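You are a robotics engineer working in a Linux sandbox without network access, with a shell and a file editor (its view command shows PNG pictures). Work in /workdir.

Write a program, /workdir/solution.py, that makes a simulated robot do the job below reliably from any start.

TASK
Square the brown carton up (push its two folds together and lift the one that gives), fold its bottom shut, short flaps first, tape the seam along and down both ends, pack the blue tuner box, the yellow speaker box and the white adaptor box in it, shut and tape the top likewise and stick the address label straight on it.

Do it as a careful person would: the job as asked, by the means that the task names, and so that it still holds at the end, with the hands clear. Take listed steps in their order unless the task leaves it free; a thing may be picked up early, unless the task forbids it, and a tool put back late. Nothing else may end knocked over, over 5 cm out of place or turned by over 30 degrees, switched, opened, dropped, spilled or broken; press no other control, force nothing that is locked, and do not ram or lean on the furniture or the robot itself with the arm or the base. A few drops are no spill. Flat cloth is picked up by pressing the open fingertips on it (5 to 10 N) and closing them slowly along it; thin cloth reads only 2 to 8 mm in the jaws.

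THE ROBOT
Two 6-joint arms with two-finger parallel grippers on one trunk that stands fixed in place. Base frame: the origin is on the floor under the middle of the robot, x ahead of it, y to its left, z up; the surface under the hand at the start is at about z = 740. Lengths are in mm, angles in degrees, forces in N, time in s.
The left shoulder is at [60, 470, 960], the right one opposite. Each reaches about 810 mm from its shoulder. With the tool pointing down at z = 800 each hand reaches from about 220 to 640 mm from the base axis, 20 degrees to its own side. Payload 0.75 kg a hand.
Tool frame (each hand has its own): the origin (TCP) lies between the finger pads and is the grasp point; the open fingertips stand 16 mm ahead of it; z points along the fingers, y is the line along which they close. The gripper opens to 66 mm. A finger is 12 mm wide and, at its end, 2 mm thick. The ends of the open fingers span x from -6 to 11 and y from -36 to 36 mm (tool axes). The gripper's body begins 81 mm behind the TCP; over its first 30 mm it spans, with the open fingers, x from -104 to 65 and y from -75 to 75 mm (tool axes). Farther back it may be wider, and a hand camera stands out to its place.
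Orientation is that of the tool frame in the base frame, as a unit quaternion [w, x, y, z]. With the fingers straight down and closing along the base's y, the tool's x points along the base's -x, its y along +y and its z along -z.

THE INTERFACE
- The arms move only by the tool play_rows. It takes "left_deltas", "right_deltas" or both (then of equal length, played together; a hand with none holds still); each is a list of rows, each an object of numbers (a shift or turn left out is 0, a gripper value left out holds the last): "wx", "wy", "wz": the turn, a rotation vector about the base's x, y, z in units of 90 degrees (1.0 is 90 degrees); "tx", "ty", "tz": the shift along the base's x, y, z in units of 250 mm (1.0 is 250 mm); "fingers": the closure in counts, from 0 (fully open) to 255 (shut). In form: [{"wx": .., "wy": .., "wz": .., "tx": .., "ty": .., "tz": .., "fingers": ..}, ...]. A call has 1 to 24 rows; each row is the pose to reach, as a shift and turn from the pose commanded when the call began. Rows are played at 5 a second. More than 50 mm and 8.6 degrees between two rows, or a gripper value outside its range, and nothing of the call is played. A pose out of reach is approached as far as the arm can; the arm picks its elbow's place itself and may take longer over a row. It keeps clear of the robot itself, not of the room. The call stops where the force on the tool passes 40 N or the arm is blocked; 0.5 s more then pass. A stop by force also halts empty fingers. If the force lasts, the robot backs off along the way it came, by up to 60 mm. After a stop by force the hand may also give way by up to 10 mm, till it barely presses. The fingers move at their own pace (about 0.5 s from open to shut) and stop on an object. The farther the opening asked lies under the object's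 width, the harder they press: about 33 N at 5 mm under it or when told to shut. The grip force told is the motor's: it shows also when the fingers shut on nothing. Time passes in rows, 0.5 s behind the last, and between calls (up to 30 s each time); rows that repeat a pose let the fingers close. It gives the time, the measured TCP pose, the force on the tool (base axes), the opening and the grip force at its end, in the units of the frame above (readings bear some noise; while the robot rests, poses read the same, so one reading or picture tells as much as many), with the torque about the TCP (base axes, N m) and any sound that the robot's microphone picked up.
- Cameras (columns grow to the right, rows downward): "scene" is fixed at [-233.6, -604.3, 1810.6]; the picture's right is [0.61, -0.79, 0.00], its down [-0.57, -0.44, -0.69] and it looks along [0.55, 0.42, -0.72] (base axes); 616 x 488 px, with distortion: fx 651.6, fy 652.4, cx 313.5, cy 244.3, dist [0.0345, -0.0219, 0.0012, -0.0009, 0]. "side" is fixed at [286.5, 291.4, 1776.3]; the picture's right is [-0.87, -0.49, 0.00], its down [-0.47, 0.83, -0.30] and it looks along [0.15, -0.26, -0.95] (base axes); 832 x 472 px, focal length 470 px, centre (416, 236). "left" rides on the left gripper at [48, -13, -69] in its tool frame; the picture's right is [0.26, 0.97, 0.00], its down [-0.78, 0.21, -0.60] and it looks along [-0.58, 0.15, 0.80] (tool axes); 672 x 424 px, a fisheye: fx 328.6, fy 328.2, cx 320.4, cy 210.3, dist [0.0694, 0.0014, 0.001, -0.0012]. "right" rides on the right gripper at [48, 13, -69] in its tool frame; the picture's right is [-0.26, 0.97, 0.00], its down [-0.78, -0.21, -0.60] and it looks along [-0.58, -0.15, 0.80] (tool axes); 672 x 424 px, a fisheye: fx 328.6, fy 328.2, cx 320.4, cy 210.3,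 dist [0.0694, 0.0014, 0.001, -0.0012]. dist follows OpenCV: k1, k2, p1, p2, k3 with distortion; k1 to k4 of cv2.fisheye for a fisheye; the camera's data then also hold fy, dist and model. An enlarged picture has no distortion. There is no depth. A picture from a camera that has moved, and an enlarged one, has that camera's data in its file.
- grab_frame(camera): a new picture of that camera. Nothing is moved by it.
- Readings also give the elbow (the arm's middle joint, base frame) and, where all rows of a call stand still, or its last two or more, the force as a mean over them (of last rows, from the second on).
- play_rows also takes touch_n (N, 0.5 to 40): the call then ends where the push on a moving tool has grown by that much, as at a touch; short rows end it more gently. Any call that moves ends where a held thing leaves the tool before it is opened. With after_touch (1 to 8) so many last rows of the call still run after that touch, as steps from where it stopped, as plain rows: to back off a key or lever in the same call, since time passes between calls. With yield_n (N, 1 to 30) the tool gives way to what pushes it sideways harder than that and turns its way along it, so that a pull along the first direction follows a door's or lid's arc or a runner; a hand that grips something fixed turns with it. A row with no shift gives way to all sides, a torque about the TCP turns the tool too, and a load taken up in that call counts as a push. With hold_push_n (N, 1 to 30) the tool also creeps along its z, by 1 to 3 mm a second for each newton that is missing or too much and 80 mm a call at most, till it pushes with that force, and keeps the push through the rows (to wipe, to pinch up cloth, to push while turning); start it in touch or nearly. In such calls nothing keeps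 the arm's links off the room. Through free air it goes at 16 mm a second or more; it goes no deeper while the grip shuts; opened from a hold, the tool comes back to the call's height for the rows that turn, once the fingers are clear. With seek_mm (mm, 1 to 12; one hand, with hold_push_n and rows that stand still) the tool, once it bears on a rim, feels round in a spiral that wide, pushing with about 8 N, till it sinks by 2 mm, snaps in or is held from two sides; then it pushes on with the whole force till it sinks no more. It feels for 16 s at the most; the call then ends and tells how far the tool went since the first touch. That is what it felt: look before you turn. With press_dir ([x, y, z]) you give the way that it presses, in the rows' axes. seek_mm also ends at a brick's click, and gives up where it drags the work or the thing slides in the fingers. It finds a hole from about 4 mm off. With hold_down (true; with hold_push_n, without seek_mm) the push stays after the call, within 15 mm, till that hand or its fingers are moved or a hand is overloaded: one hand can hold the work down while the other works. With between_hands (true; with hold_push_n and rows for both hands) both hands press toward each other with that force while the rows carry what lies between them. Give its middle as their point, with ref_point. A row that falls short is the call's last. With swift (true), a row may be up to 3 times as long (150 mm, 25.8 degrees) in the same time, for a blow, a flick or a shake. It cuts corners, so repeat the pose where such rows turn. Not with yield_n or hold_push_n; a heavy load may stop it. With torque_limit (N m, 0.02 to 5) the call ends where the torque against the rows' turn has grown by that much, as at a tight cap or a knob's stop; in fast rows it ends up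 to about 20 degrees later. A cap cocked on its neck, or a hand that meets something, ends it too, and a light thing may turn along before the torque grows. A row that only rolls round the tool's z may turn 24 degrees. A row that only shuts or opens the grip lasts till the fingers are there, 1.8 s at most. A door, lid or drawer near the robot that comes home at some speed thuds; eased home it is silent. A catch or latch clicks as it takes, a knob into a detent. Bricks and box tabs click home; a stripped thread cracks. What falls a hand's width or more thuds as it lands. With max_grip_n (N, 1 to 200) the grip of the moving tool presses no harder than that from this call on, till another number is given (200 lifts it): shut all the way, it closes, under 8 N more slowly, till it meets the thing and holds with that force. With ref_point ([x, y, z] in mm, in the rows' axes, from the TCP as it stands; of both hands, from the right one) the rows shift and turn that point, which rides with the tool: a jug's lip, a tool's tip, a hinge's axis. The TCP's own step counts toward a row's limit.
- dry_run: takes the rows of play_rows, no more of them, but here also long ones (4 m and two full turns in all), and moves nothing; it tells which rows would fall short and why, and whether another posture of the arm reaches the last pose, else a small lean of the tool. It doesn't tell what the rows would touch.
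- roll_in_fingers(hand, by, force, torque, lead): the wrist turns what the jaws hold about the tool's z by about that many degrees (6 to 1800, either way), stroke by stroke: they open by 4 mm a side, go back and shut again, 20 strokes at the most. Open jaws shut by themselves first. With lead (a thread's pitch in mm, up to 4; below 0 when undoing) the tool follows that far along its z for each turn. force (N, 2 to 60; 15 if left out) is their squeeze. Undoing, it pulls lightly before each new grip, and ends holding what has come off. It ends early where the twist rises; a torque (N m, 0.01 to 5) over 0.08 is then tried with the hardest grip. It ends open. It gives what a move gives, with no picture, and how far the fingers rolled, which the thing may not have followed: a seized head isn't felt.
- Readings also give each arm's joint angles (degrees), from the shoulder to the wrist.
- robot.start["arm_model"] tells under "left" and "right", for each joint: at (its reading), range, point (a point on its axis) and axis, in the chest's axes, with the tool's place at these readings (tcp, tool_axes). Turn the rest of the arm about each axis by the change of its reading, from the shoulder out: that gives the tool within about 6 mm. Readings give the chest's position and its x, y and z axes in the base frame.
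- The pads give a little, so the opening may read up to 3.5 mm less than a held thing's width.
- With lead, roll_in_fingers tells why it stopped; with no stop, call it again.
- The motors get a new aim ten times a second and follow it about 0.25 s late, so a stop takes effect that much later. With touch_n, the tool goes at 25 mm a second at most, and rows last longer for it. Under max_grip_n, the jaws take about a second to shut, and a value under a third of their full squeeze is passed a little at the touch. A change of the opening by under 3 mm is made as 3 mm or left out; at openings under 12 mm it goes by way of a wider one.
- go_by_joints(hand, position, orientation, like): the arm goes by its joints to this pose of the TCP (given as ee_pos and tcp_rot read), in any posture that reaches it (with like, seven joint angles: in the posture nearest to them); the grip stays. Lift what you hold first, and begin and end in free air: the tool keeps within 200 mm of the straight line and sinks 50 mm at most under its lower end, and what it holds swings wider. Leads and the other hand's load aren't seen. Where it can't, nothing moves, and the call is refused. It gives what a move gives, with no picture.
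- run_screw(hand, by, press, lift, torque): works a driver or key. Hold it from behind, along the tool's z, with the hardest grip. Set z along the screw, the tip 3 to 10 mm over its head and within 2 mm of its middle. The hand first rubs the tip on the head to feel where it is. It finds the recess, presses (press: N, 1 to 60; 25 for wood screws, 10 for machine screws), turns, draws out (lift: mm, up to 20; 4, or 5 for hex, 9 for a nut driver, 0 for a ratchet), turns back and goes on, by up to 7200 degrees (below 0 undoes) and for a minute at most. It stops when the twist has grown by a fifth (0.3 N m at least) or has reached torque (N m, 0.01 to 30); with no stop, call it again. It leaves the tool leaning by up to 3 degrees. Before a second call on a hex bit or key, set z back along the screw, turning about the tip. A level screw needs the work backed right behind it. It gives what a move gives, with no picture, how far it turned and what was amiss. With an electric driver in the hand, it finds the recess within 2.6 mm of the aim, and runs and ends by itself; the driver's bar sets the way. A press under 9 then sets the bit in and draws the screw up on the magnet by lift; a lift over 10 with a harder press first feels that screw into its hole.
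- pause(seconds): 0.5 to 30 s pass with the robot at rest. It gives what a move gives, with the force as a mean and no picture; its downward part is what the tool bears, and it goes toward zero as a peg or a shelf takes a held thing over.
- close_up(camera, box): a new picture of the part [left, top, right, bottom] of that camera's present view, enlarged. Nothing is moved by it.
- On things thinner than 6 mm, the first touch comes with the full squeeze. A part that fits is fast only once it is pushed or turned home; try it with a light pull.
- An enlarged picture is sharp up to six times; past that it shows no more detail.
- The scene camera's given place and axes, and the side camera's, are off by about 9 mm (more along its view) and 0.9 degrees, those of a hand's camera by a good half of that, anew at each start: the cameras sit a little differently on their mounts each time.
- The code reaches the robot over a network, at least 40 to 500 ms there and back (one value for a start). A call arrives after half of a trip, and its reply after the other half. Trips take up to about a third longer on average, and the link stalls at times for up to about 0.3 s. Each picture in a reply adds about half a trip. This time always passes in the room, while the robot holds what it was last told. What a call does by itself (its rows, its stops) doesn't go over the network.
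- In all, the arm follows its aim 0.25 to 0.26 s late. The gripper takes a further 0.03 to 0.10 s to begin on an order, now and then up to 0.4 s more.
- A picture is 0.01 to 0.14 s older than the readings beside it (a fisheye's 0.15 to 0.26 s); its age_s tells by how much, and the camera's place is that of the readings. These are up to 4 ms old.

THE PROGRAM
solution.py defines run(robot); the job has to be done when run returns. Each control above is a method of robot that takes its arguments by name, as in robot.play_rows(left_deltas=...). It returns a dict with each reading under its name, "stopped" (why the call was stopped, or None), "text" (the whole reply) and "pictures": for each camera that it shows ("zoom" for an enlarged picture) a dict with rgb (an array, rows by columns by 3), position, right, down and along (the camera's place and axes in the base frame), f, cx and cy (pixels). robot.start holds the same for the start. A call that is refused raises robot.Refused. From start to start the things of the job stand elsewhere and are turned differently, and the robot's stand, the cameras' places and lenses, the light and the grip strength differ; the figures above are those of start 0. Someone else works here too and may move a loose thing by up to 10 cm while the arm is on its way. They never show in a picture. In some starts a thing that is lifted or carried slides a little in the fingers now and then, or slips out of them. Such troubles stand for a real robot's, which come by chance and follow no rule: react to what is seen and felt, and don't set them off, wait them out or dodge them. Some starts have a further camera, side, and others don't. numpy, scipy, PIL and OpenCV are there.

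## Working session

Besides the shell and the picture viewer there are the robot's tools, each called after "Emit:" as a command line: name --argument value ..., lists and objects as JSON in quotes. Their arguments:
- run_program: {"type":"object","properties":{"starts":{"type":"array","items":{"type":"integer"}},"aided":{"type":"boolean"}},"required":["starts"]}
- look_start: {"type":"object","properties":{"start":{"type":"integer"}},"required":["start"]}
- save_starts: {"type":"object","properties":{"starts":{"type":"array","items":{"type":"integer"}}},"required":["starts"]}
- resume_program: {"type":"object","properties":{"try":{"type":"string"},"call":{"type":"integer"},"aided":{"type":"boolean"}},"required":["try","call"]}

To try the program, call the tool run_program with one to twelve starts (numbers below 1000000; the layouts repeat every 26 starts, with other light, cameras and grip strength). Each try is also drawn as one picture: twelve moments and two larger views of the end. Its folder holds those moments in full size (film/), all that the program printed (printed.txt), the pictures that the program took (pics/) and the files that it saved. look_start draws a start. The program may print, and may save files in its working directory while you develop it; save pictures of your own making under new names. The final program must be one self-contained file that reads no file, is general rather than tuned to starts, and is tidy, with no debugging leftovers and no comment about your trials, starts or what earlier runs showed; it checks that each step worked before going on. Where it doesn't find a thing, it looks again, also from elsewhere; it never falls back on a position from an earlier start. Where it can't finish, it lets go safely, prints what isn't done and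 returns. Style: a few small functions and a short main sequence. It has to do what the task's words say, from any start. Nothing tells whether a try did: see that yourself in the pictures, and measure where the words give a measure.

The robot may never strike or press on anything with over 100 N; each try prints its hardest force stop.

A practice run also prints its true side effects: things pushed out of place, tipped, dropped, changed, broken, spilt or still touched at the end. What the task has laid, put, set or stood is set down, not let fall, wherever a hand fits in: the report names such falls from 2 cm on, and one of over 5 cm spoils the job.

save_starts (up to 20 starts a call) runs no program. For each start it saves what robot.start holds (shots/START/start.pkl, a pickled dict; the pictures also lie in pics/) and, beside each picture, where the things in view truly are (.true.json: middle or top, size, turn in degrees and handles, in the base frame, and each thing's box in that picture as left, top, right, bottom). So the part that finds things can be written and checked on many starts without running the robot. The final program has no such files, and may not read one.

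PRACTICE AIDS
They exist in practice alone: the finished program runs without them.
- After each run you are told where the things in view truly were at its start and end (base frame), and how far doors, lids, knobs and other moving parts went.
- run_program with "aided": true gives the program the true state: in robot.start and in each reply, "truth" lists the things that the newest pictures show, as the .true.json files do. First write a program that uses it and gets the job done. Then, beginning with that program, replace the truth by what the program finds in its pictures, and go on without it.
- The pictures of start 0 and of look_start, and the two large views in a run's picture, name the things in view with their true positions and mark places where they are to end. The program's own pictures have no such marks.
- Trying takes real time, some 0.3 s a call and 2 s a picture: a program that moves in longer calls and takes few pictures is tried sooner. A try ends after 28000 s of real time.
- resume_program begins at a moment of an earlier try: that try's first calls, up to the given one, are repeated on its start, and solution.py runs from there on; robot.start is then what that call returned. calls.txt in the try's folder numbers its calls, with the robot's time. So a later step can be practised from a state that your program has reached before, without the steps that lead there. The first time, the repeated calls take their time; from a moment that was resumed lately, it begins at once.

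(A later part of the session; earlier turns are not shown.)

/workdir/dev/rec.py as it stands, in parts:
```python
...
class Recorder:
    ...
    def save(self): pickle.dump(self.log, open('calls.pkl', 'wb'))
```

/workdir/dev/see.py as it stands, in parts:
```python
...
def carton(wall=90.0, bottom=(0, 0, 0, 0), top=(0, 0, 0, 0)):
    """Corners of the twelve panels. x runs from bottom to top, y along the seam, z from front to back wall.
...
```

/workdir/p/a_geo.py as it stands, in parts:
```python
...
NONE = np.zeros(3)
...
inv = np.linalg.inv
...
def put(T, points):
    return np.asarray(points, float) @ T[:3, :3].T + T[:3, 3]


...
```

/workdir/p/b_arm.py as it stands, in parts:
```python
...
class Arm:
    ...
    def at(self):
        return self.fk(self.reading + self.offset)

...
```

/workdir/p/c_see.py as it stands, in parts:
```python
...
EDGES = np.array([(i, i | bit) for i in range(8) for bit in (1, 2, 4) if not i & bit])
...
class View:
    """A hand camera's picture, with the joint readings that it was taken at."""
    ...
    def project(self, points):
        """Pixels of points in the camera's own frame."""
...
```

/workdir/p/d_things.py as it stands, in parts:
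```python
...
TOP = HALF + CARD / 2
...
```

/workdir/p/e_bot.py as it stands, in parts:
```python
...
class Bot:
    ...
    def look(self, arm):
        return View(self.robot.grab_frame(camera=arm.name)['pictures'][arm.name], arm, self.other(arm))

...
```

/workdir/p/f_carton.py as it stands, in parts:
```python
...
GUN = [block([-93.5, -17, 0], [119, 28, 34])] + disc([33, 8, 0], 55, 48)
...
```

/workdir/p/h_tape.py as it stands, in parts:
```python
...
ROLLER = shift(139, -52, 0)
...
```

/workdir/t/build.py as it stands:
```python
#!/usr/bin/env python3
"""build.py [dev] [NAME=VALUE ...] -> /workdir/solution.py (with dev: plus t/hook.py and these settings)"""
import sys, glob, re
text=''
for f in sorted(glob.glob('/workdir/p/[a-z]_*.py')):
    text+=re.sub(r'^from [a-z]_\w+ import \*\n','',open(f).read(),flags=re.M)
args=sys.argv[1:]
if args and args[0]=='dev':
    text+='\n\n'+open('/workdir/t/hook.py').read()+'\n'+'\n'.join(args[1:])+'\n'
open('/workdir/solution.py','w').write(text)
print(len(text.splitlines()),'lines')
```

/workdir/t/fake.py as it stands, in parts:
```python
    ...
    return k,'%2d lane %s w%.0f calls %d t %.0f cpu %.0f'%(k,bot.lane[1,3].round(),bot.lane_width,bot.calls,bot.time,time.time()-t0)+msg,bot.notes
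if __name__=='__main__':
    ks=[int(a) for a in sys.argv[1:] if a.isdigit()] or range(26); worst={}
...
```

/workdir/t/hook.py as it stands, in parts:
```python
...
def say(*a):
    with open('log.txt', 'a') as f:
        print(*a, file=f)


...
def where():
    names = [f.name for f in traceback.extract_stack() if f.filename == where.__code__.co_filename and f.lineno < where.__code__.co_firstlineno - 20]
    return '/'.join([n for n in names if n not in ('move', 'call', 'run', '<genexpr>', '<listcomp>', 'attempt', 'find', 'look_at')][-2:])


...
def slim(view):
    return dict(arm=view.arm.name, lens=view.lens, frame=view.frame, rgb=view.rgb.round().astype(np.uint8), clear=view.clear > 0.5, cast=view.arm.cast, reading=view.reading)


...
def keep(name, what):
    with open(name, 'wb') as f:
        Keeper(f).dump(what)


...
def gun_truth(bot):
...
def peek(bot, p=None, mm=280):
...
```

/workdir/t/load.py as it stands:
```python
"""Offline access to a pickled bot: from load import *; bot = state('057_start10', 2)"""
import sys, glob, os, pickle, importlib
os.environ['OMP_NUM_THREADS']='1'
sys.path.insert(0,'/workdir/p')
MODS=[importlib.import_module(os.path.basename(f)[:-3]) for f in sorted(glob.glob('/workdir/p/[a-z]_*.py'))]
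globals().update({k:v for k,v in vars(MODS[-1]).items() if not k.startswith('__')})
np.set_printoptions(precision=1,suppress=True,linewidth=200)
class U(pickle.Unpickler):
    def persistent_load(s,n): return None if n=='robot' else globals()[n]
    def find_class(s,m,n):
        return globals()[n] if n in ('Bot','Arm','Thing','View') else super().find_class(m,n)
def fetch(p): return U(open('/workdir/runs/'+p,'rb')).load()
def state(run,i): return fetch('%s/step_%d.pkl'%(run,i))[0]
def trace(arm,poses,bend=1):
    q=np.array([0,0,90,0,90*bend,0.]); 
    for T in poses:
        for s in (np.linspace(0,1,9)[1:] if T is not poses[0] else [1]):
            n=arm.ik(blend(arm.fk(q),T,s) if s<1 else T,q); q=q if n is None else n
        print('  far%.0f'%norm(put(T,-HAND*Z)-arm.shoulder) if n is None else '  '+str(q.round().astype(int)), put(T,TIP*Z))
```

```bash
cd /workdir && for s in 0 10 18; do echo == $s; grep -E "tape_(first|top|last)|hold_shut|GUN" runs/061_start$s/log.txt | sed -e 's/tape_//' -e 's/\/roll//' | cut -c1-150; done
```

```text
== 0
  #159 t375 hold_shut/travel l tip[343 8 1026] e[-1 -1 -4][0 0 0] gap66.1 q[67 11 90 -31 45 47]  
  #160 t378 tape/hold_shut l tip[343 4 944] e[-1 -5 14][-2 -1 -1] gap66.1 q[67 16 101 -44 31 63]  
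  #161 t379 tape/hold_shut l tip[344 6 935] e[0 -3 5][-1 -1 -1] gap65.5 q[67 17 101 -44 30 64] P[0 0 -12]  
GUN #180 tape/take_gun tcp in gun [-47.5 -15.7  -2.7] droop 8.4 twist 0.4 roller [184.6  37.6  24.6] (est [189.  35.  -4.])
  #181 t430 first_end/travel r tip[587 -138 1192] e[0 0 -2][0 0 0] gap21.8 q[21 14 78 -102 -34 99]  
GUN #183 tape/first_end tcp in gun [-46.2 -15.3  -1.6] droop 8.4 twist -0.2 roller [183.6  36.2  25.6] (est [184.6  37.6  24.6])
  #184 t434 first_end r tip[578 -133 1071] e[1 -1 0][0 0 0] gap21.8 q[22 19 95 -70 -36 64]  
  #185 t436 first_end r tip[568 -126 1072] e[1 -1 0][0 0 0] gap22.0 q[23 18 97 -68 -35 65] P[-3 2 0] rip 
  #186 t438 first_end r tip[566 -124 1072] e[0 0 0][-1 -1 0] gap24.8 q[23 18 96 -70 -37 77] P[-5 3 0]  
  #187 t440 first_end r tip[566 -124 1117] e[0 0 5][0 -1 0] gap26.6 q[23 16 92 -79 -36 94] P[-5 3 2] rip,rip 
  #188 t442 first_end r tip[557 -118 1128] e[-5 3 14][3 1 0] gap21.8 q[25 13 93 -76 -32 76] P[-1 1 2] rip 
  #189 t444 first_end r tip[544 -107 1141] e[-2 3 3][1 1 0] gap21.8 q[27 11 93 -81 -28 77] P[-2 1 2]  
  #190 t446 first_end r tip[535 -101 1133] e[-2 3 4][1 1 0] gap21.8 q[29 10 95 -76 -27 72] P[-2 1 -3]  
  #191 t447 first_end r tip[519 -92 1133] e[-2 1 4][1 0 0] gap21.8 q[31 9 98 -73 -25 69] P[-2 1 -9] rip 
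  #192 t450 top r tip[449 -44 1132] e[-3 0 4][1 0 0] gap21.8 q[43 4 104 -50 -16 49] P[-2 1 -9] rip,rip 
  #193 t452 tape/top l tip[313 32 976] e[1 1 1][0 0 0] gap66.1 q[69 8 105 -40 37 61]  
  #194 t456 top/travel l tip[424 31 969] e[0 0 -1][0 0 0] gap0.0 q[34 28 82 60 60 -95]  
  #195 t458 tape/top l tip[424 31 936] e[0 0 6][-1 0 0] gap0.0 q[33 31 85 64 58 -101] P[0 0 -14]  
  #196 t462 top r tip[337 35 1135] e[-2 0 4][1 0 0] gap21.8 q[65 4 104 49 -14 -50] P[-2 1 -9] rip,rip,rip 
  #197 t466 last_end r tip[288 70 1130] e[-5 2 1][1 1 0] gap21.8 q[75 7 101 69 -23 -76] P[-2 1 0]  
  #198 t471 last_end r tip[204 128 1080] e[-2 0 1][1 2 0] gap21.8 q[90 20 93 72 -43 -109]  
  #199 t473 last_end r tip[215 126 1078] e[11 -3 0][0 0 -1] gap21.8 q[89 22 93 70 -46 -123] P[5 -3 0]  
  #200 t475 last_end r tip[218 124 1047] e[14 -5 -1][-1 0 -1] gap21.8 q[89 24 95 66 -49 -122] P[5 -3 0] snap 
  #201 t478 last_end r tip[262 93 1092] e[13 -5 14][-2 -5 -1] gap21.8 q[82 15 100 63 -39 -103] P[5 -3 0] rip 
  #202 t480 last_end r tip[232 109 1084] e[1 -2 17][-1 -5 0] gap24.1 q[86 17 99 64 -40 -97] rip 
  #203 t481 last_end r tip[209 126 1081] e[2 -1 16][-1 -4 0] gap24.1 q[89 20 95 68 -43 -101] rip 
GUN #216 tape/lay_gun tcp in gun [-59.3 -17.   -5.8] droop 37.4 twist 0.2 roller [161.   35.7 115.8] (est [183.6  36.2  25.6])
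== 10
  #159 t404 hold_shut/travel l tip[339 71 1029] e[0 -1 -1][0 0 0] gap65.9 q[63 0 104 -29 41 44]  
  #160 t407 tape/hold_shut l tip[340 67 940] e[0 -4 10][-1 -1 -1] gap65.6 q[63 7 115 -48 25 66]  
  #161 t409 tape/hold_shut l tip[340 69 932] e[0 -3 2][-1 -1 0] gap65.1 q[63 7 115 -49 25 67] P[0 0 -12]  
GUN #180 tape/take_gun tcp in gun [-44.9 -16.9  -4.7] droop 1.5 twist 0.3 roller [183.8  36.1   0.1] (est [189.  35.  -4.])
  #181 t460 first_end/travel r tip[586 -70 1190] e[2 2 -3][0 0 0] gap21.6 q[29 20 74 -85 -26 83]  
GUN #183 tape/first_end tcp in gun [-49.  -18.   -6.8] droop -0.6 twist 0.1 roller [187.8  34.4  -8.8] (est [183.8  36.1   0.1])
  #184 t465 first_end r tip[575 -63 1077] e[1 0 0][0 0 0] gap21.6 q[30 25 91 -45 -36 43]  
  #185 t467 first_end r tip[564 -55 1077] e[0 2 0][0 0 0] gap22.1 q[32 25 92 -43 -35 45] P[-3 2 0]  
  #186 t469 first_end r tip[563 -54 1077] e[-1 3 0][-1 -1 0] gap25.1 q[32 25 92 -42 -35 54] P[-5 3 0] rip 
  #187 t471 first_end r tip[562 -53 1117] e[-2 4 -1][-1 -1 0] gap27.0 q[32 22 89 -50 -30 68] P[-5 3 2] rip 
  #188 t473 first_end r tip[557 -48 1121] e[-2 4 2][0 0 0] gap22.1 q[33 21 89 -49 -30 50] P[-1 1 2]  
  #189 t476 first_end r tip[540 -36 1145] e[-4 5 1][1 1 1] gap21.6 q[35 18 88 -51 -26 49] P[-2 1 2]  
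  #190 t478 first_end r tip[531 -32 1140] e[-3 3 6][1 1 0] gap21.6 q[37 18 90 -46 -26 44] P[-2 1 -3] rip 
  #191 t480 first_end r tip[515 -23 1141] e[-3 1 6][1 0 0] gap21.6 q[39 17 92 -41 -26 39] P[-2 1 -9] rip 
  #192 t482 top r tip[444 27 1139] e[-5 2 5][1 0 0] gap21.6 q[51 14 96 -13 -21 13] P[-2 1 -9] rip,rip 
  #193 t484 tape/top l tip[310 93 976] e[1 -1 1][0 0 0] gap65.9 q[66 -2 117 -41 33 60]  
  #194 t488 top/travel l tip[349 122 1007] e[1 -1 -2][0 0 0] gap0.0 q[45 -1 103 15 50 -29]  
  #195 t492 top/travel l tip[420 95 969] e[1 1 0][0 0 0] gap0.0 q[27 22 92 61 64 -102]  
  #196 t494 tape/top l tip[421 93 934] e[2 -1 4][-1 0 0] gap0.0 q[27 25 95 65 61 -109] P[0 0 -14]  
  #197 t498 top r tip[328 111 1125] e[-7 7 -11][0 3 1] gap21.9 q[70 17 93 37 -24 -36] P[-2 1 -9] rip,rip,rip 
  #198 t502 last_end r tip[283 141 1130] e[-6 4 -4][0 2 1] gap21.9 q[77 20 88 51 -27 -60] P[-2 1 0]  
  #199 t507 last_end r tip[199 200 1078] e[-1 1 -3][0 1 0] gap21.6 q[88 32 78 62 -37 -105]  
  #200 t510 last_end r tip[199 202 1076] e[2 1 -2][1 2 0] gap25.1 q[88 33 78 62 -38 -117] P[5 -3 0]  
  #201 t512 last_end r tip[199 202 1047] e[1 2 -1][1 3 0] gap27.0 q[88 35 79 58 -39 -117] P[5 -3 0] rip,rip 
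  #202 t515 last_end r tip[251 168 1080] e[7 -1 1][-1 -1 -1] gap27.3 q[82 27 86 52 -35 -91] P[5 -3 0] snap 
  #203 t517 last_end r tip[225 183 1066] e[0 1 -2][0 1 0] gap25.1 q[85 30 84 54 -37 -86]  
  #204 t518 last_end r tip[203 198 1063] e[1 1 -3][0 1 0] gap24.8 q[88 33 80 59 -38 -91]  
GUN #217 tape/lay_gun tcp in gun [-71.2 -17.  -14.2] droop 52.8 twist -0.2 roller [138.4  34.6 158.9] (est [187.8  34.4  -8.8])
== 18
  #158 t353 hold_shut/travel l tip[346 15 1030] e[0 0 0][0 1 0] gap66.0 q[66 10 90 -30 46 46]  
  #159 t356 tape/hold_shut l tip[345 10 942] e[-1 -4 12][-1 -1 0] gap65.7 q[66 16 101 -44 31 64]  
  #160 t357 tape/hold_shut l tip[346 12 933] e[0 -3 3][-1 -1 -1] gap65.1 q[66 16 102 -45 31 65] P[0 0 -12]  
GUN #179 tape/take_gun tcp in gun [-50.8 -19.4  -4.9] droop -8.7 twist 0.2 roller [186.7  33.3 -33.7] (est [189.  35.  -4.])
  #180 t404 first_end/travel r tip[592 -121 1199] e[3 3 -3][0 0 0] gap21.6 q[23 19 83 -61 -39 60]  
GUN #182 tape/first_end tcp in gun [-49.4 -17.2  -6.6] droop -7.8 twist -0.3 roller [185.9  33.9 -32.2] (est [186.7  33.3 -33.7])
  #183 t408 first_end r tip[581 -118 1082] e[-1 0 2][0 0 0] gap21.6 q[24 25 97 -43 -49 40]  
  #184 t409 first_end r tip[573 -112 1079] e[0 -1 0][0 0 0] gap21.6 q[25 24 99 -40 -49 40] P[-3 2 0] rip 
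  #185 t410 first_end r tip[573 -111 1080] e[0 1 0][-1 -2 0] gap24.6 q[26 23 99 -38 -47 49] P[-5 3 0] rip 
  #186 t412 first_end r tip[573 -112 1123] e[0 0 3][0 -1 0] gap26.1 q[26 19 96 -41 -42 60] P[-5 3 2] rip,rip 
  #187 t414 first_end r tip[563 -104 1135] e[-3 3 14][3 1 1] gap21.6 q[26 19 96 -43 -44 46] P[-1 1 2]  
  #188 t417 first_end r tip[549 -91 1149] e[-2 5 3][1 0 1] gap21.6 q[28 17 96 -45 -41 42] P[-2 1 2]  
  #189 t418 first_end r tip[539 -88 1140] e[-2 2 3][1 1 1] gap21.6 q[30 16 98 -42 -41 40] P[-2 1 -3]  
  #190 t420 first_end r tip[522 -77 1140] e[-3 2 3][1 0 1] gap21.6 q[32 14 101 -38 -41 36] P[-2 1 -9] rip 
  #191 t422 top r tip[451 -30 1140] e[-5 1 3][0 0 1] gap21.6 q[44 10 107 -21 -37 19] P[-2 1 -9] rip,rip 
  #192 t424 tape/top l tip[315 35 973] e[0 -2 -2][0 0 0] gap66.0 q[69 8 105 -40 37 61]  
  #193 t428 top/travel l tip[427 38 972] e[2 -1 2][0 0 0] gap0.0 q[33 28 82 61 60 -95]  
  #194 t430 tape/top l tip[425 37 935] e[0 -1 4][-1 0 1] gap0.0 q[33 30 86 65 57 -102] P[0 0 -14]  
  #195 t434 top r tip[336 50 1136] e[-5 4 -3][1 2 1] gap21.6 q[65 10 108 14 -36 -14] P[-2 1 -9] rip,rip,rip 
  #196 t438 last_end r tip[289 81 1135] e[-4 2 -2][0 1 0] gap21.6 q[73 11 105 25 -37 -35] P[-2 1 0]  
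  #197 t443 last_end r tip[201 141 1081] e[-2 1 -2][0 1 0] gap21.6 q[85 21 99 35 -42 -79]  
  #198 t445 last_end r tip[201 143 1079] e[0 0 -1][0 2 0] gap24.9 q[84 21 99 36 -39 -91] P[5 -3 0] rip 
  #199 t447 last_end r tip[201 145 1051] e[1 2 1][1 3 0] gap25.5 q[84 24 100 32 -42 -92] P[5 -3 0] rip 
  #200 t450 last_end r tip[252 109 1091] e[5 -1 9][0 -1 0] gap25.5 q[77 18 105 25 -42 -66] P[5 -3 0] snap,rip,snap 
  #201 t452 last_end r tip[229 122 1074] e[0 -1 2][0 -1 0] gap21.6 q[81 21 104 29 -46 -62]  
  #202 t453 last_end r tip[205 139 1065] e[0 0 -3][0 1 0] gap21.6 q[85 23 101 34 -46 -67]  
GUN #215 tape/lay_gun tcp in gun [-65.  -18.7  -7.4] droop 29.1 twist -0.4 roller [182.1  32.1  92.7] (est [185.9  33.9 -32.2])
```

```bash
cd /workdir && python3 - <<'E'
from PIL import Image
import glob
fs=[]
for s in (0,10,18):
    p=sorted(glob.glob(f'runs/061_start{s}/peek_*.jpg')); fs+=p[-2:]
ims=[Image.open(f).convert('RGB') for f in fs]; print([i.size for i in ims])
ims=[i.resize((600,450)) for i in ims]
o=Image.new('RGB',(1800,900))
for k,i in enumerate(ims): o.paste(i,((k//2)*600,(k%2)*450))
o.save('/tmp/m.png')
E
ls runs/061_start0/pics | tail -30
```

```text
[(616, 488), (616, 488), (616, 488), (616, 488), (616, 488), (616, 488)]
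191_right.json
191_right.png
192_zoom.json
192_zoom.png
199_right.json
199_right.png
216_right.json
216_right.png
217_right.json
217_right.png
220_right.json
220_right.png
221_right.json
221_right.png
256_right.json
256_right.png
257_right.json
257_right.png
269_left.json
269_left.png
270_right.json
270_right.png
271_zoom.json
271_zoom.png
283_left.json
283_left.png
284_right.json
284_right.png
285_zoom.json
285_zoom.png
```

View /tmp/m.png

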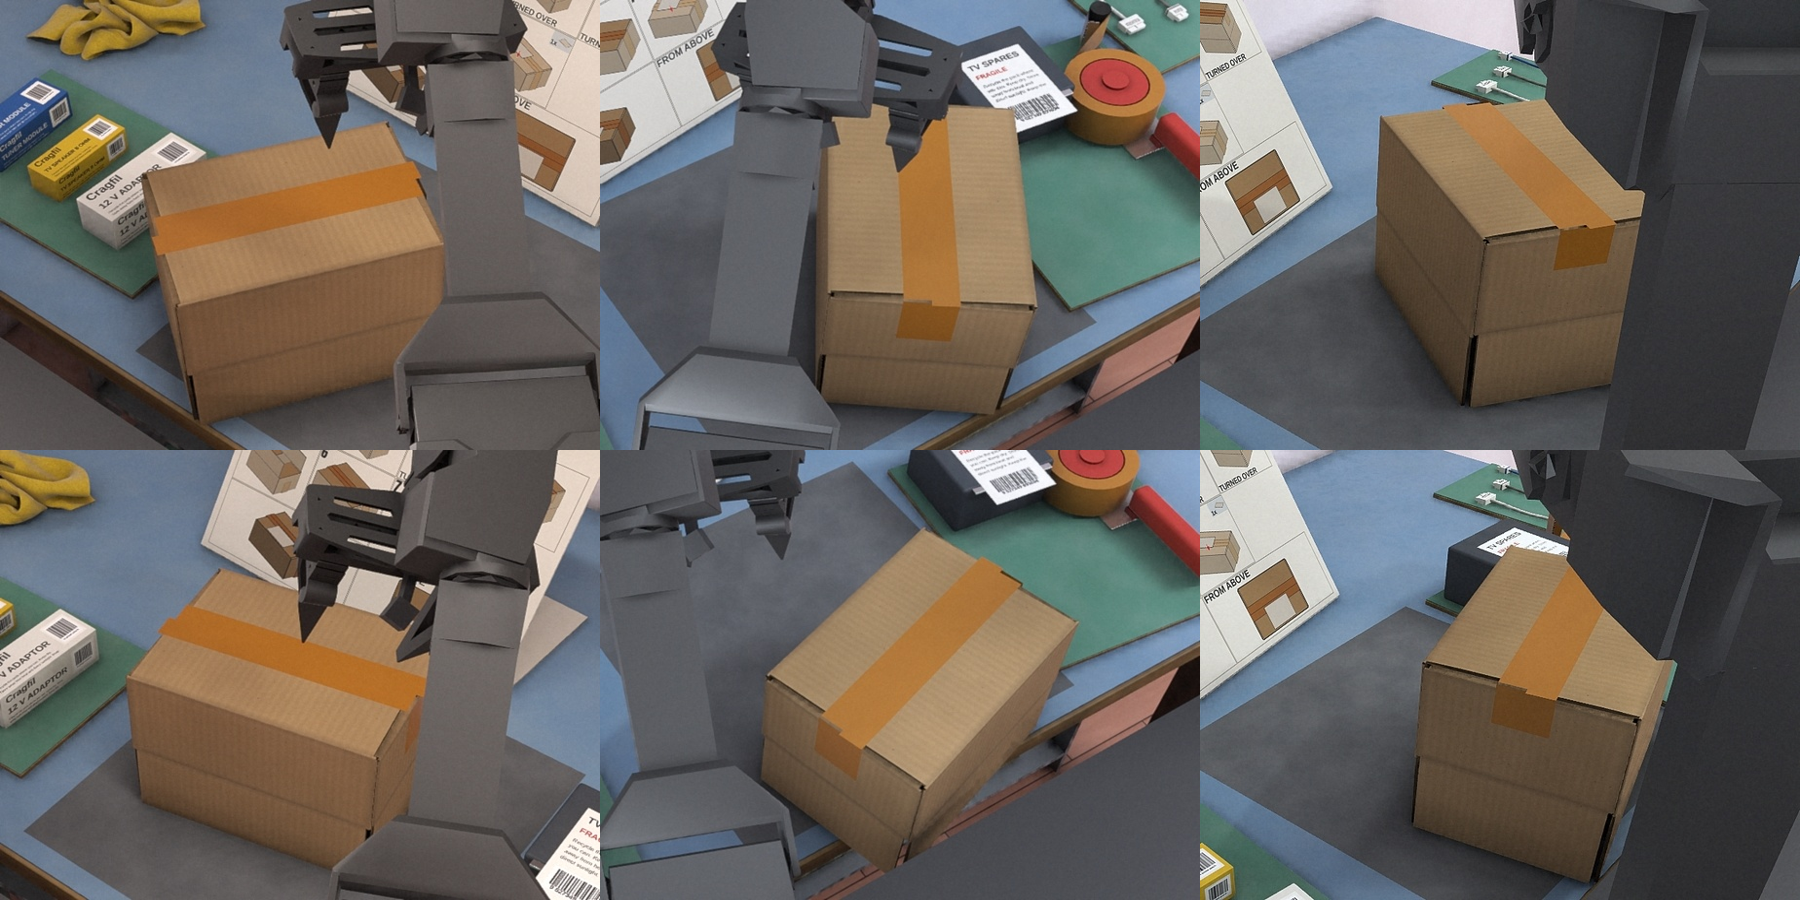

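```bash
cd /workdir && python3 - <<'E'
from PIL import Image
import glob
fs=[]
for s in (0,10,18):
    p=sorted(glob.glob(f'runs/061_start{s}/pics/*_left.png')); fs+=p[-2:]
    p=sorted(glob.glob(f'runs/061_start{s}/pics/*_right.png')); fs+=p[-2:]
ims=[Image.open(f).convert('RGB').resize((470,297)) for f in fs]
o=Image.new('RGB',(470*4,297*3))
for k,i in enumerate(ims): o.paste(i,((k%4)*470,(k//4)*297))
o.save('/tmp/m.png')
E
```

```text
(no output)
```

View /tmp/m.png

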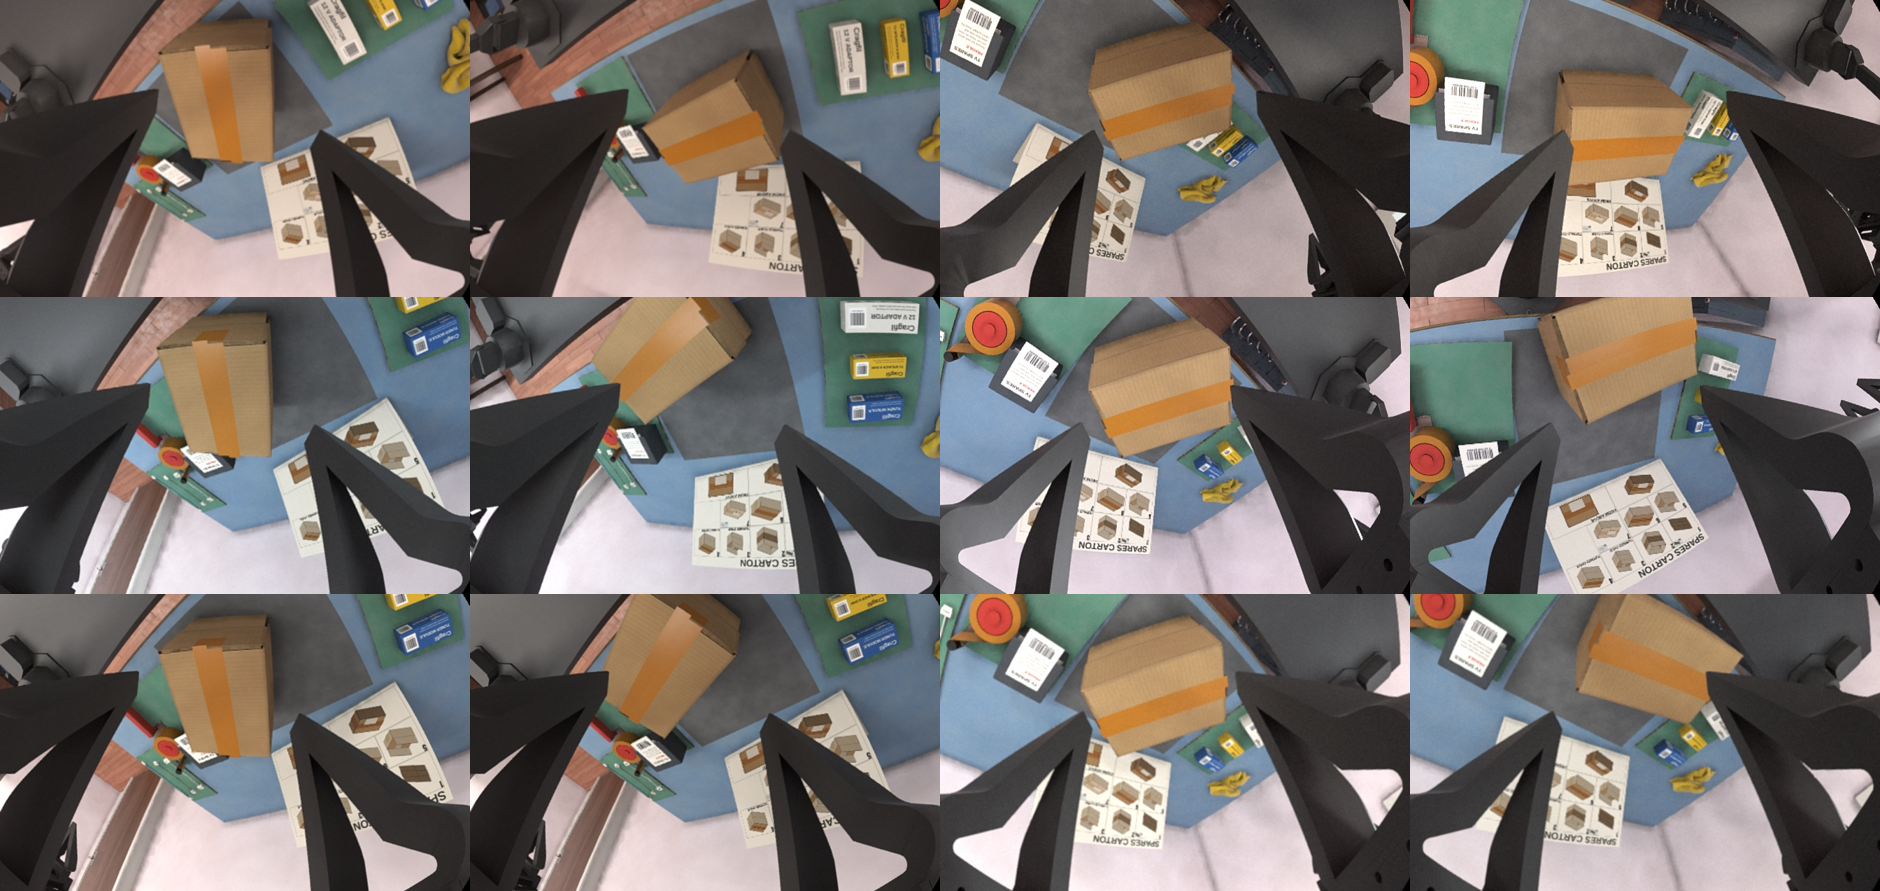

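```bash
cd /workdir && cat > t/gunview.py <<'E'
import sys; sys.path.insert(0,'/workdir/t')
from load import *
def mkview(d):
    v=View.__new__(View); v.lens=d['lens']; v.frame=d['frame']; v.rgb=d['rgb'].astype(np.float32); v.clear=d['clear'].astype(np.float32)
    v.arm=type('A',(),{'cast':d['cast']})(); v.reading=d['reading']; return v
def draw(img,v,solid,col):
    for b in solid:
        for i,j in EDGES:
            P=v.project(np.linspace(b[i],b[j],12))
            if np.abs(P).max()<3000: cv2.polylines(img,[P.round().astype(np.int32)],False,col,1)
if __name__=='__main__':
    ims=[]
    for f in sorted(glob.glob('/workdir/runs/%s*/gun_*.pkl'%sys.argv[1])):
        d=fetch(f[len('/workdir/runs/'):]); v=mkview(d['view']); img=d['view']['rgb'].copy()
        if len(sys.argv)>2: draw(img,v,put(inv(d['mount'])@d['true'],GUN),(0,255,0))
        ims.append(img)
    while len(ims)%3: ims.append(ims[0]*0)
    cv2.imwrite('/tmp/m.png',np.vstack([np.hstack(ims[i:i+3]) for i in range(0,len(ims),3)])[...,::-1])
E
python3 t/gunview.py 061
```

```text
(no output)
```

View /tmp/m.png

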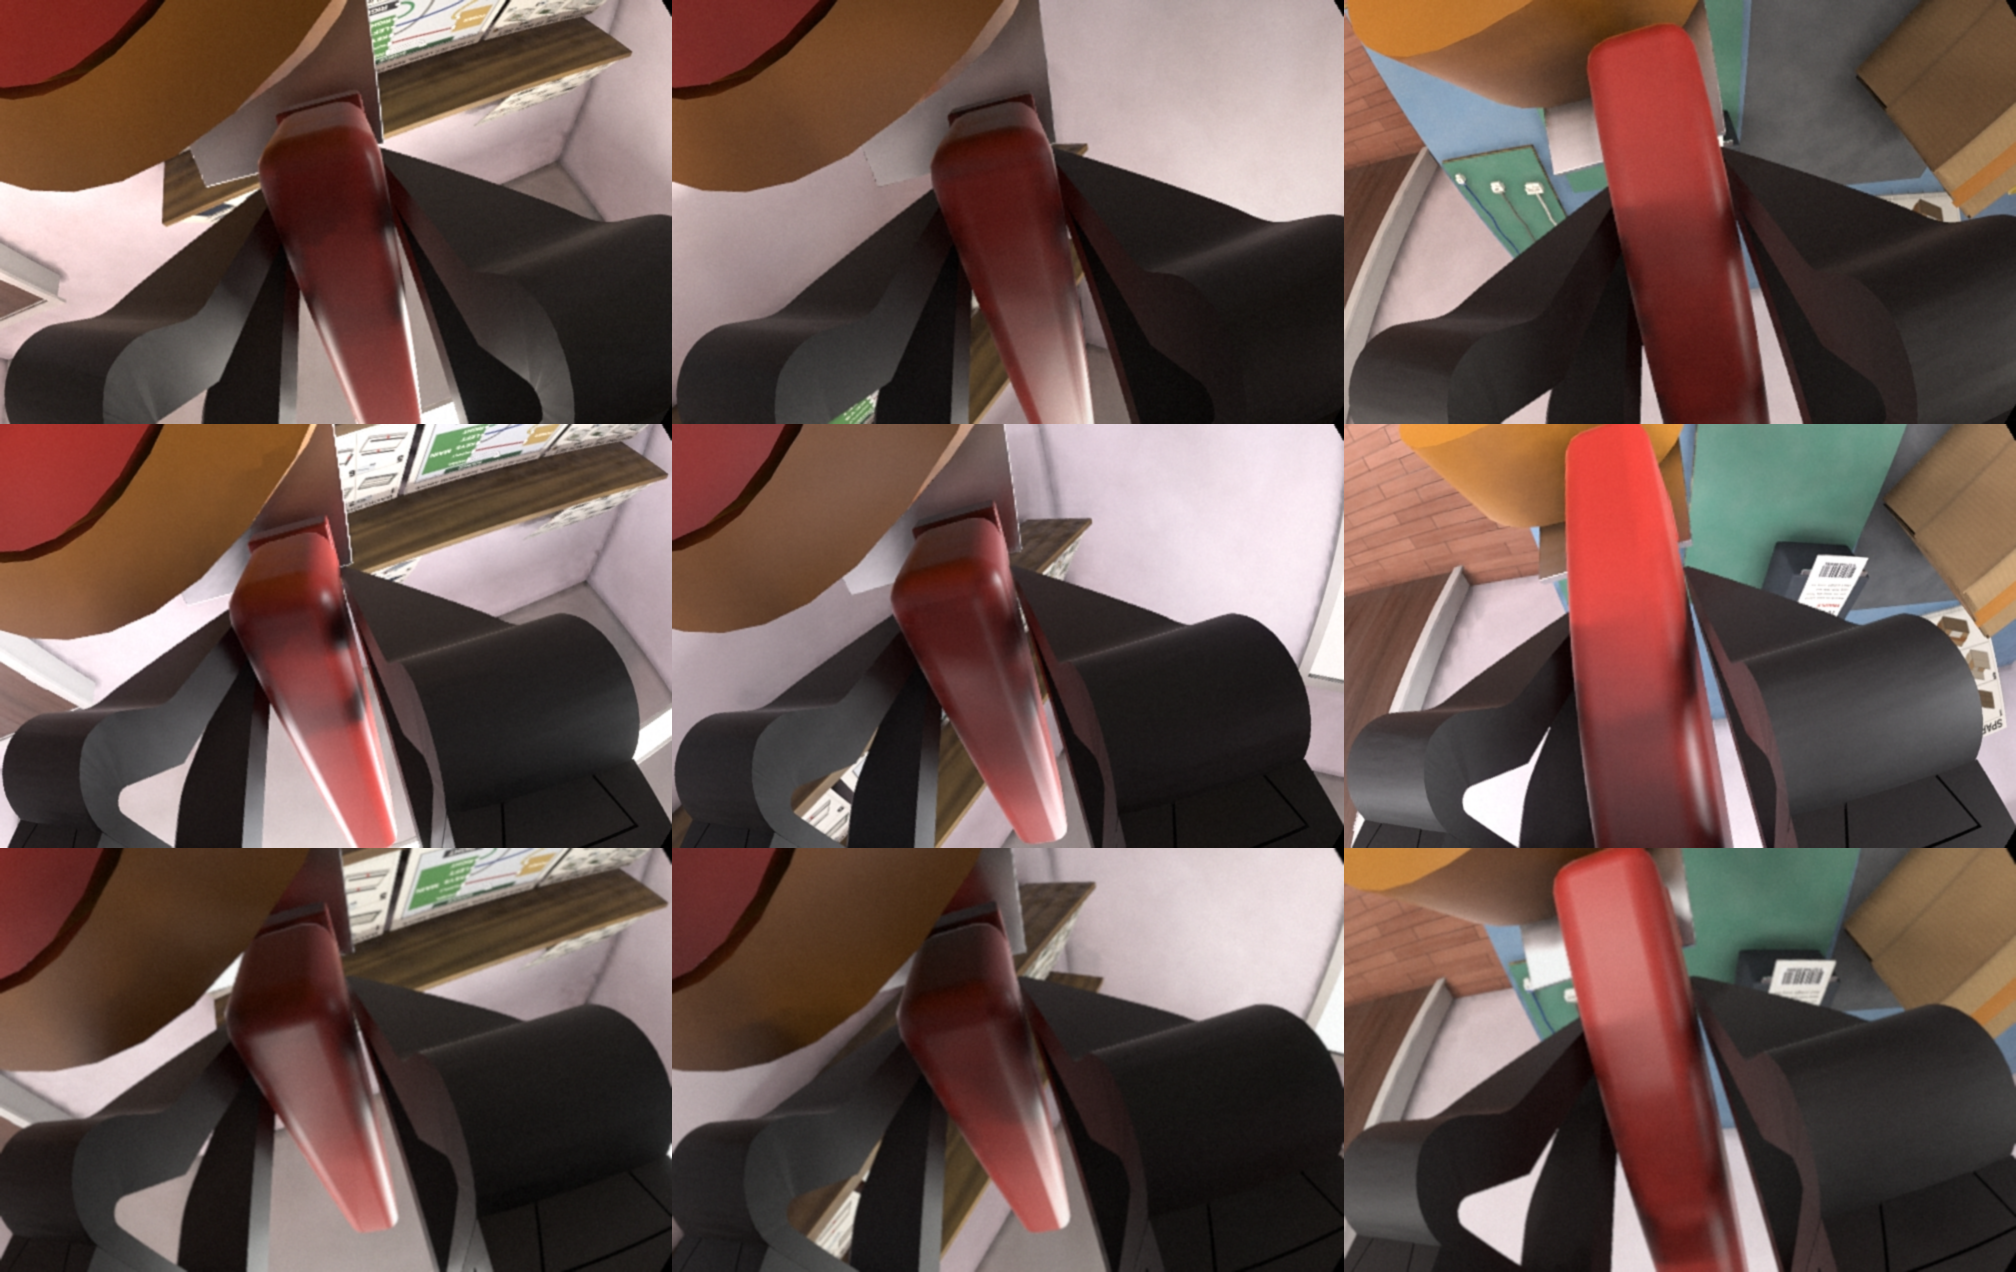

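```bash
cd /workdir && cat > t/x2.py <<'E'
roll0 = roll
def roll(bot, *a, **k):
    roll0(bot, *a, **k)
    view = bot.look(bot.right)
    T = gun_truth(bot)
    if T is not None:
        say('    roller in carton', put(inv(bot.carton.frame) @ bot.right.at() @ T @ ROLLER, NONE) - TOP * Z, 'axis', (inv(bot.carton.frame) @ bot.right.at() @ T)[:3, 2] * 57.3, 'wanted', a[-1])
        keep('gun_%03d.pkl' % bot.robot.calls, dict(view=slim(view), before=bot.right.grasp, true=T, mount=bot.right.mount, gap=bot.right.gap, where=where()))
    if a[-1][0] > 130:
        peek(bot, put(bot.carton.frame, [0, 130, 80]), 200)
E
python3 t/build.py dev LAST=6 "exec(open('/workdir/t/x2.py').read())"; cut -d' ' -f1,2 runs/061_start0/steps.txt | tr '\n' ';'
```

```text
1654 lines
1 22;2 53;3 70;4 105;5 130;6 158;7 230;8 243;
```

Emit:
resume_program --try "061_start0" --call 158 --aided true

```text
start 0: the program ran to its end; ended at 553 s after 96 calls; force stops 0; side effects: none; picture: runs/062_start0/film.png
truly, at the start (base frame, mm): brown carton middle [432.0, -24.0, 742.0], turned -88.0 degrees; blue tuner box middle [438.0, 407.0, 768.0], turned 5.0 degrees; brown carton inside top [387.0, -26.0, 829.0], turned -88.0 degrees; yellow speaker box middle [440.0, 312.0, 766.0], turned 1.0 degrees; white adaptor box middle [442.0, 212.0, 772.0], turned -2.0 degrees; address label middle [522.0, -402.0, 823.0], turned -89.0 degrees; order board middle [440.0, 302.0, 744.0], turned 1.0 degrees; brown carton front bottom flap middle [338.0, -27.0, 742.0], turned to -0.0 degrees (shut 90.0, open 0.0); brown carton back bottom flap middle [343.0, -197.0, 752.0], turned to 0.1 degrees (shut 90.0, open 0.0); brown carton left bottom flap middle [341.0, 8.0, 749.0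], turned to 0.1 degrees (shut 90.0, open 0.0); brown carton back wall middle [437.0, -194.0, 752.0], turned to 178.0 degrees (shut 90.0, open 0.0); brown carton left wall middle [431.0, 11.0, 749.0], turned to 2.0 degrees (shut 90.0, open 0.0); brown carton right bottom flap middle [348.0, -232.0, 745.0], turned to -0.1 degrees (shut 90.0, open 0.0); brown carton right wall middle [438.0, -230.0, 745.0], turned to 2.0 degrees (shut 90.0, open 0.0); brown carton left top flap middle [521.0, 14.0, 749.0], turned to 0.1 degrees (shut 90.0, open 0.0); brown carton front top flap middle [526.0, -21.0, 742.0], turned to -0.0 degrees (shut 90.0, open 0.0)
truly, at the end (base frame, mm): brown carton middle [352.0, -100.0, 876.0], turned -34.0 degrees; blue tuner box middle [438.0, 407.0, 768.0], turned 5.0 degrees; brown carton inside top [401.0, -28.0, 921.0], turned -34.0 degrees; yellow speaker box middle [440.0, 312.0, 766.0], turned 1.0 degrees; white adaptor box middle [442.0, 212.0, 772.0], turned -2.0 degrees; address label middle [522.0, -402.0, 823.0], turned -89.0 degrees; brown carton left bottom flap middle [338.0, 13.0, 920.0], turned to 94.8 degrees (shut 90.0, open 0.0); brown carton front bottom flap middle [377.0, -64.0, 927.0], turned to 90.4 degrees (shut 90.0, open 0.0); brown carton back bottom flap middle [431.0, 4.0, 927.0], turned to 90.4 degrees (shut 90.0, open 0.0); brown carton left wall middle [304.0, 39.0, 876.0], turned to 87.7 degrees (shut 90.0, open 0.0); brown carton right bottom flap middle [470.0, -73.0, 919.0], turned to 95.1 degrees (shut 90.0, open 0.0); brown carton back wall middle [456.0, 40.0, 876.0], turned to 92.3 degrees (shut 90.0, open 0.0); brown carton right wall middle [505.0, -99.0, 876.0], turned to 87.7 degrees (shut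 90.0, open 0.0); brown carton left top flap middle [304.0, 38.0, 787.0], turned to 1.3 degrees (shut 90.0, open 0.0); brown carton front top flap middle [353.0, -100.0, 783.0], turned to 0.3 degrees (shut 90.0, open 0.0)
truly, parts that move: brown carton front bottom flap turns from 90 (shut) to 0 (open) degrees: -0 at the start, -2.7 to 90.4 on the way, 90.4 at the end; brown carton back bottom flap turns from 90 (shut) to 0 (open) degrees: 0.1 at the start, -9.9 to 90.4 on the way, 90.4 at the end; brown carton left bottom flap turns from 90 (shut) to 0 (open) degrees: 0.1 at the start, -2.4 to 165.3 on the way, 94.8 at the end; brown carton back wall turns from 90 (shut) to 0 (open) degrees: 178 at the start, 45 to 178 on the way, 92.3 at the end; brown carton left wall turns from 90 (shut) to 0 (open) degrees: 2 at the start, 2 to 135 on the way, 87.7 at the end; brown carton right bottom flap turns from 90 (shut) to 0 (open) degrees: -0.1 at the start, -0.1 to 165.8 on the way, 95.1 at the end; brown carton right wall turns from 90 (shut) to 0 (open) degrees: 2 at the start, 2 to 135 on the way, 87.7 at the end; brown carton left top flap turns from 90 (shut) to 0 (open) degrees: 0.1 at the start, -1.2 to 1.5 on the way, 1.3 at the end
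```

```bash
cd /workdir && grep -E -B1 "GUN|roller in" runs/062_start0/log.txt | grep -v '^--' | sed -e 's/tape_//' -e 's/\/roll//' -e 's/ (est.*//' -e 's/ q\[[^]]*\]//' | cut -c1-130; python3 dev/mont.py 062 peek_ -c 3 -s .8
```

```text
  #178 t425 tape/take_gun r tip[458 -399 1326] e[-1 1 2][0 0 0] gap21.8  
GUN #180 tape/take_gun tcp in gun [-48.4 -15.5  -2.3] droop 2.0 twist 0.3 roller [187.1  37.4   4.4]
  #181 t430 first_end/travel r tip[587 -138 1195] e[0 0 -1][0 0 0] gap21.8  
GUN #183 tape/first_end tcp in gun [-47.7 -15.3  -1.9] droop 2.2 twist 0.1 roller [186.5  37.1   5.2]
  #184 t434 first_end r tip[578 -132 1076] e[0 -1 1][0 0 0] gap21.8  
GUN #185 tape/first_end tcp in gun [-47.9 -15.8  -2. ] droop 2.2 twist -0.1 roller [186.8  36.    5.2]
    roller in carton [   0.3 -151.8  -37.1] axis [-57.3   0.3  -0.2] wanted (-150, -38, 94)
  #186 t436 first_end r tip[569 -125 1074] e[1 -1 -1][0 0 0] gap22.0 P[-3 2 0] rip 
GUN #187 tape/first_end tcp in gun [-47.1 -14.3  -1.3] droop 2.1 twist -1.2 roller [186.7  33.9   5.5]
    roller in carton [   0.3 -133.4  -37.1] axis [-57.3   0.4   0.4] wanted (-138, -38, 94, 3)
  #188 t438 first_end r tip[565 -122 1074] e[-2 2 -1][-1 -1 0] gap24.8 P[-5 3 0] rip 
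GUN #189 tape/first_end tcp in gun [-49.9 -14.6  -1.5] droop 2.6 twist -13.2 roller [192.4  -6.6   7. ]
    roller in carton [   0.6 -135.   -41.2] axis [-57.3  -0.7  -0.1] wanted (-138, -38, 94, 15)
  #190 t440 first_end r tip[566 -123 1120] e[-1 1 5][0 -1 0] gap26.5 P[-5 3 2] rip,rip 
GUN #191 tape/first_end tcp in gun [-48.  -14.3  -2.3] droop 2.3 twist -16.8 roller [189.9 -18.    5.2]
    roller in carton [   1.5 -128.2    8.7] axis [-57.3  -0.3  -0.6] wanted (-138, 2, 94, 20)
  #192 t443 first_end r tip[558 -118 1130] e[-4 3 13][2 1 0] gap21.8 P[-1 1 2]  
GUN #193 tape/first_end tcp in gun [-54.1 -15.   -2.5] droop 1.9 twist 0.4 roller [192.8  38.5   4. ]
    roller in carton [   3.1 -117.4   13.1] axis [-57.3  -0.2  -1.1] wanted (-138, 2, 92, 2)
  #194 t446 first_end r tip[545 -107 1143] e[-2 4 2][1 1 0] gap21.8 P[-2 1 2]  
GUN #195 tape/first_end tcp in gun [-54.6 -15.1  -2. ] droop 2.0 twist 0.5 roller [193.3  38.6   4.9]
    roller in carton [   1.8 -116.5   21.6] axis [-57.3  -0.3  -0.2] wanted (-126, 25, 90)
  #196 t447 first_end r tip[536 -100 1134] e[-1 3 2][1 1 0] gap21.8 P[-2 1 -3]  
GUN #197 tape/first_end tcp in gun [-54.4 -15.3  -2.5] droop 2.3 twist 0.4 roller [193.1  38.    5.1]
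    roller in carton [   1.8 -105.7   12.6] axis [-57.3  -0.1  -0.2] wanted (-114, 16, 90)
  #198 t449 first_end r tip[519 -92 1135] e[-3 1 3][1 0 0] gap21.8 P[-2 1 -9] rip 
GUN #199 tape/first_end tcp in gun [-54.6 -15.   -2.8] droop 2.1 twist -0.2 roller [193.7  36.2   4.3]
    roller in carton [ -0.4 -91.2  12.4] axis [-57.3  -0.1  -0.4] wanted (-95, 16, 90)
  #200 t452 top r tip[450 -44 1134] e[-2 0 2][1 1 0] gap21.8 P[-2 1 -9] rip,rip 
GUN #201 tape/top tcp in gun [-53.8 -15.1  -2.9] droop 1.7 twist 0.6 roller [192.3  39.    2.9]
    roller in carton [-3.  -4.  13.3] axis [-57.3  -0.2   0.3] wanted (-10, 16, 90)
  #205 t465 top r tip[338 36 1137] e[-1 0 3][1 0 0] gap21.8 P[-2 1 -9] rip,rip,rip 
GUN #206 tape/top tcp in gun [-54.2 -15.5  -3.9] droop 1.2 twist 0.8 roller [192.7  39.3   0. ]
    roller in carton [ -4.1 120.3  12.9] axis [-57.3   0.2   0.5] wanted (115, 16, 86)
  #207 t469 last_end r tip[287 71 1133] e[-5 3 0][1 2 1] gap21.8 P[-2 1 0]  
GUN #208 tape/last_end tcp in gun [-54.9 -15.4  -3.9] droop 1.1 twist -0.1 roller [194.   36.5  -0.2]
    roller in carton [ -6.5 149.5   6.3] axis [-57.3  -0.4   1. ] wanted (139, 13, 76)
  #210 t474 last_end r tip[203 129 1083] e[-1 -1 2][1 2 0] gap21.8  
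GUN #211 tape/last_end tcp in gun [-53.5 -14.9  -4.9] droop 1.7 twist -0.0 roller [192.6  37.1   0.8]
    roller in carton [ -5.4 138.5  -2.5] axis [-57.3   0.1   0.5] wanted (137, 4, 40)
  #213 t477 last_end r tip[214 128 1081] e[12 -3 1][0 0 -1] gap21.8 P[5 -3 0]  
GUN #214 tape/last_end tcp in gun [-53.  -15.   -5.4] droop 0.8 twist 1.2 roller [191.3  40.9  -2.8]
    roller in carton [-6.4 95.1 29.8] axis [-57.3   2.1   0.7] wanted (135, 6, 38, -11)
  #216 t479 last_end r tip[215 127 1048] e[13 -4 -2][0 0 -1] gap21.8 P[5 -3 0] snap 
GUN #217 tape/last_end tcp in gun [-52.3 -15.8  -4.5] droop 0.6 twist 1.0 roller [190.6  39.6  -2.5]
    roller in carton [-7.7 81.7 15.2] axis [-57.2   2.8   0.7] wanted (135, -24, 38, -17)
  #219 t483 last_end r tip[259 94 1093] e[12 -5 13][-1 -5 -1] gap21.8 P[5 -3 0] rip 
GUN #220 tape/last_end tcp in gun [-52.8 -16.5  -4.4] droop -0.4 twist -0.8 roller [192.3  32.9  -5.8]
    roller in carton [-6.8 68.8 11.3] axis [-57.2   3.1   0.1] wanted (136, -28, 58, -12)
  #222 t485 last_end r tip[229 111 1086] e[0 -1 17][-1 -5 0] gap23.8 rip 
GUN #223 tape/last_end tcp in gun [-52.9 -14.7  -5.1] droop -0.8 twist -10.1 roller [195.4   3.2  -7.6]
    roller in carton [-8.3 94.9 10.7] axis [-57.3   1.8   0.1] wanted (140, -30, 52)
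  #225 t487 last_end r tip[206 128 1083] e[0 -1 16][0 -4 0] gap23.9 rip 
GUN #226 tape/last_end tcp in gun [-53.4 -15.   -4.6] droop -1.0 twist -10.8 roller [195.8   0.3  -7.9]
    roller in carton [ -8.2 119.   10.8] axis [-57.3   1.9   0.1] wanted (162, -30, 50)
  #238 t517 lay_gun/travel r tip[313 -427 1040] e[-1 -1 0][0 0 0] gap21.8  
GUN #240 tape/lay_gun tcp in gun [-59.9 -16.8  -5.6] droop 36.8 twist -0.1 roller [162.7  34.9 114.7]
/workdir/runs/062_start0 8 (1476, 1170)
```

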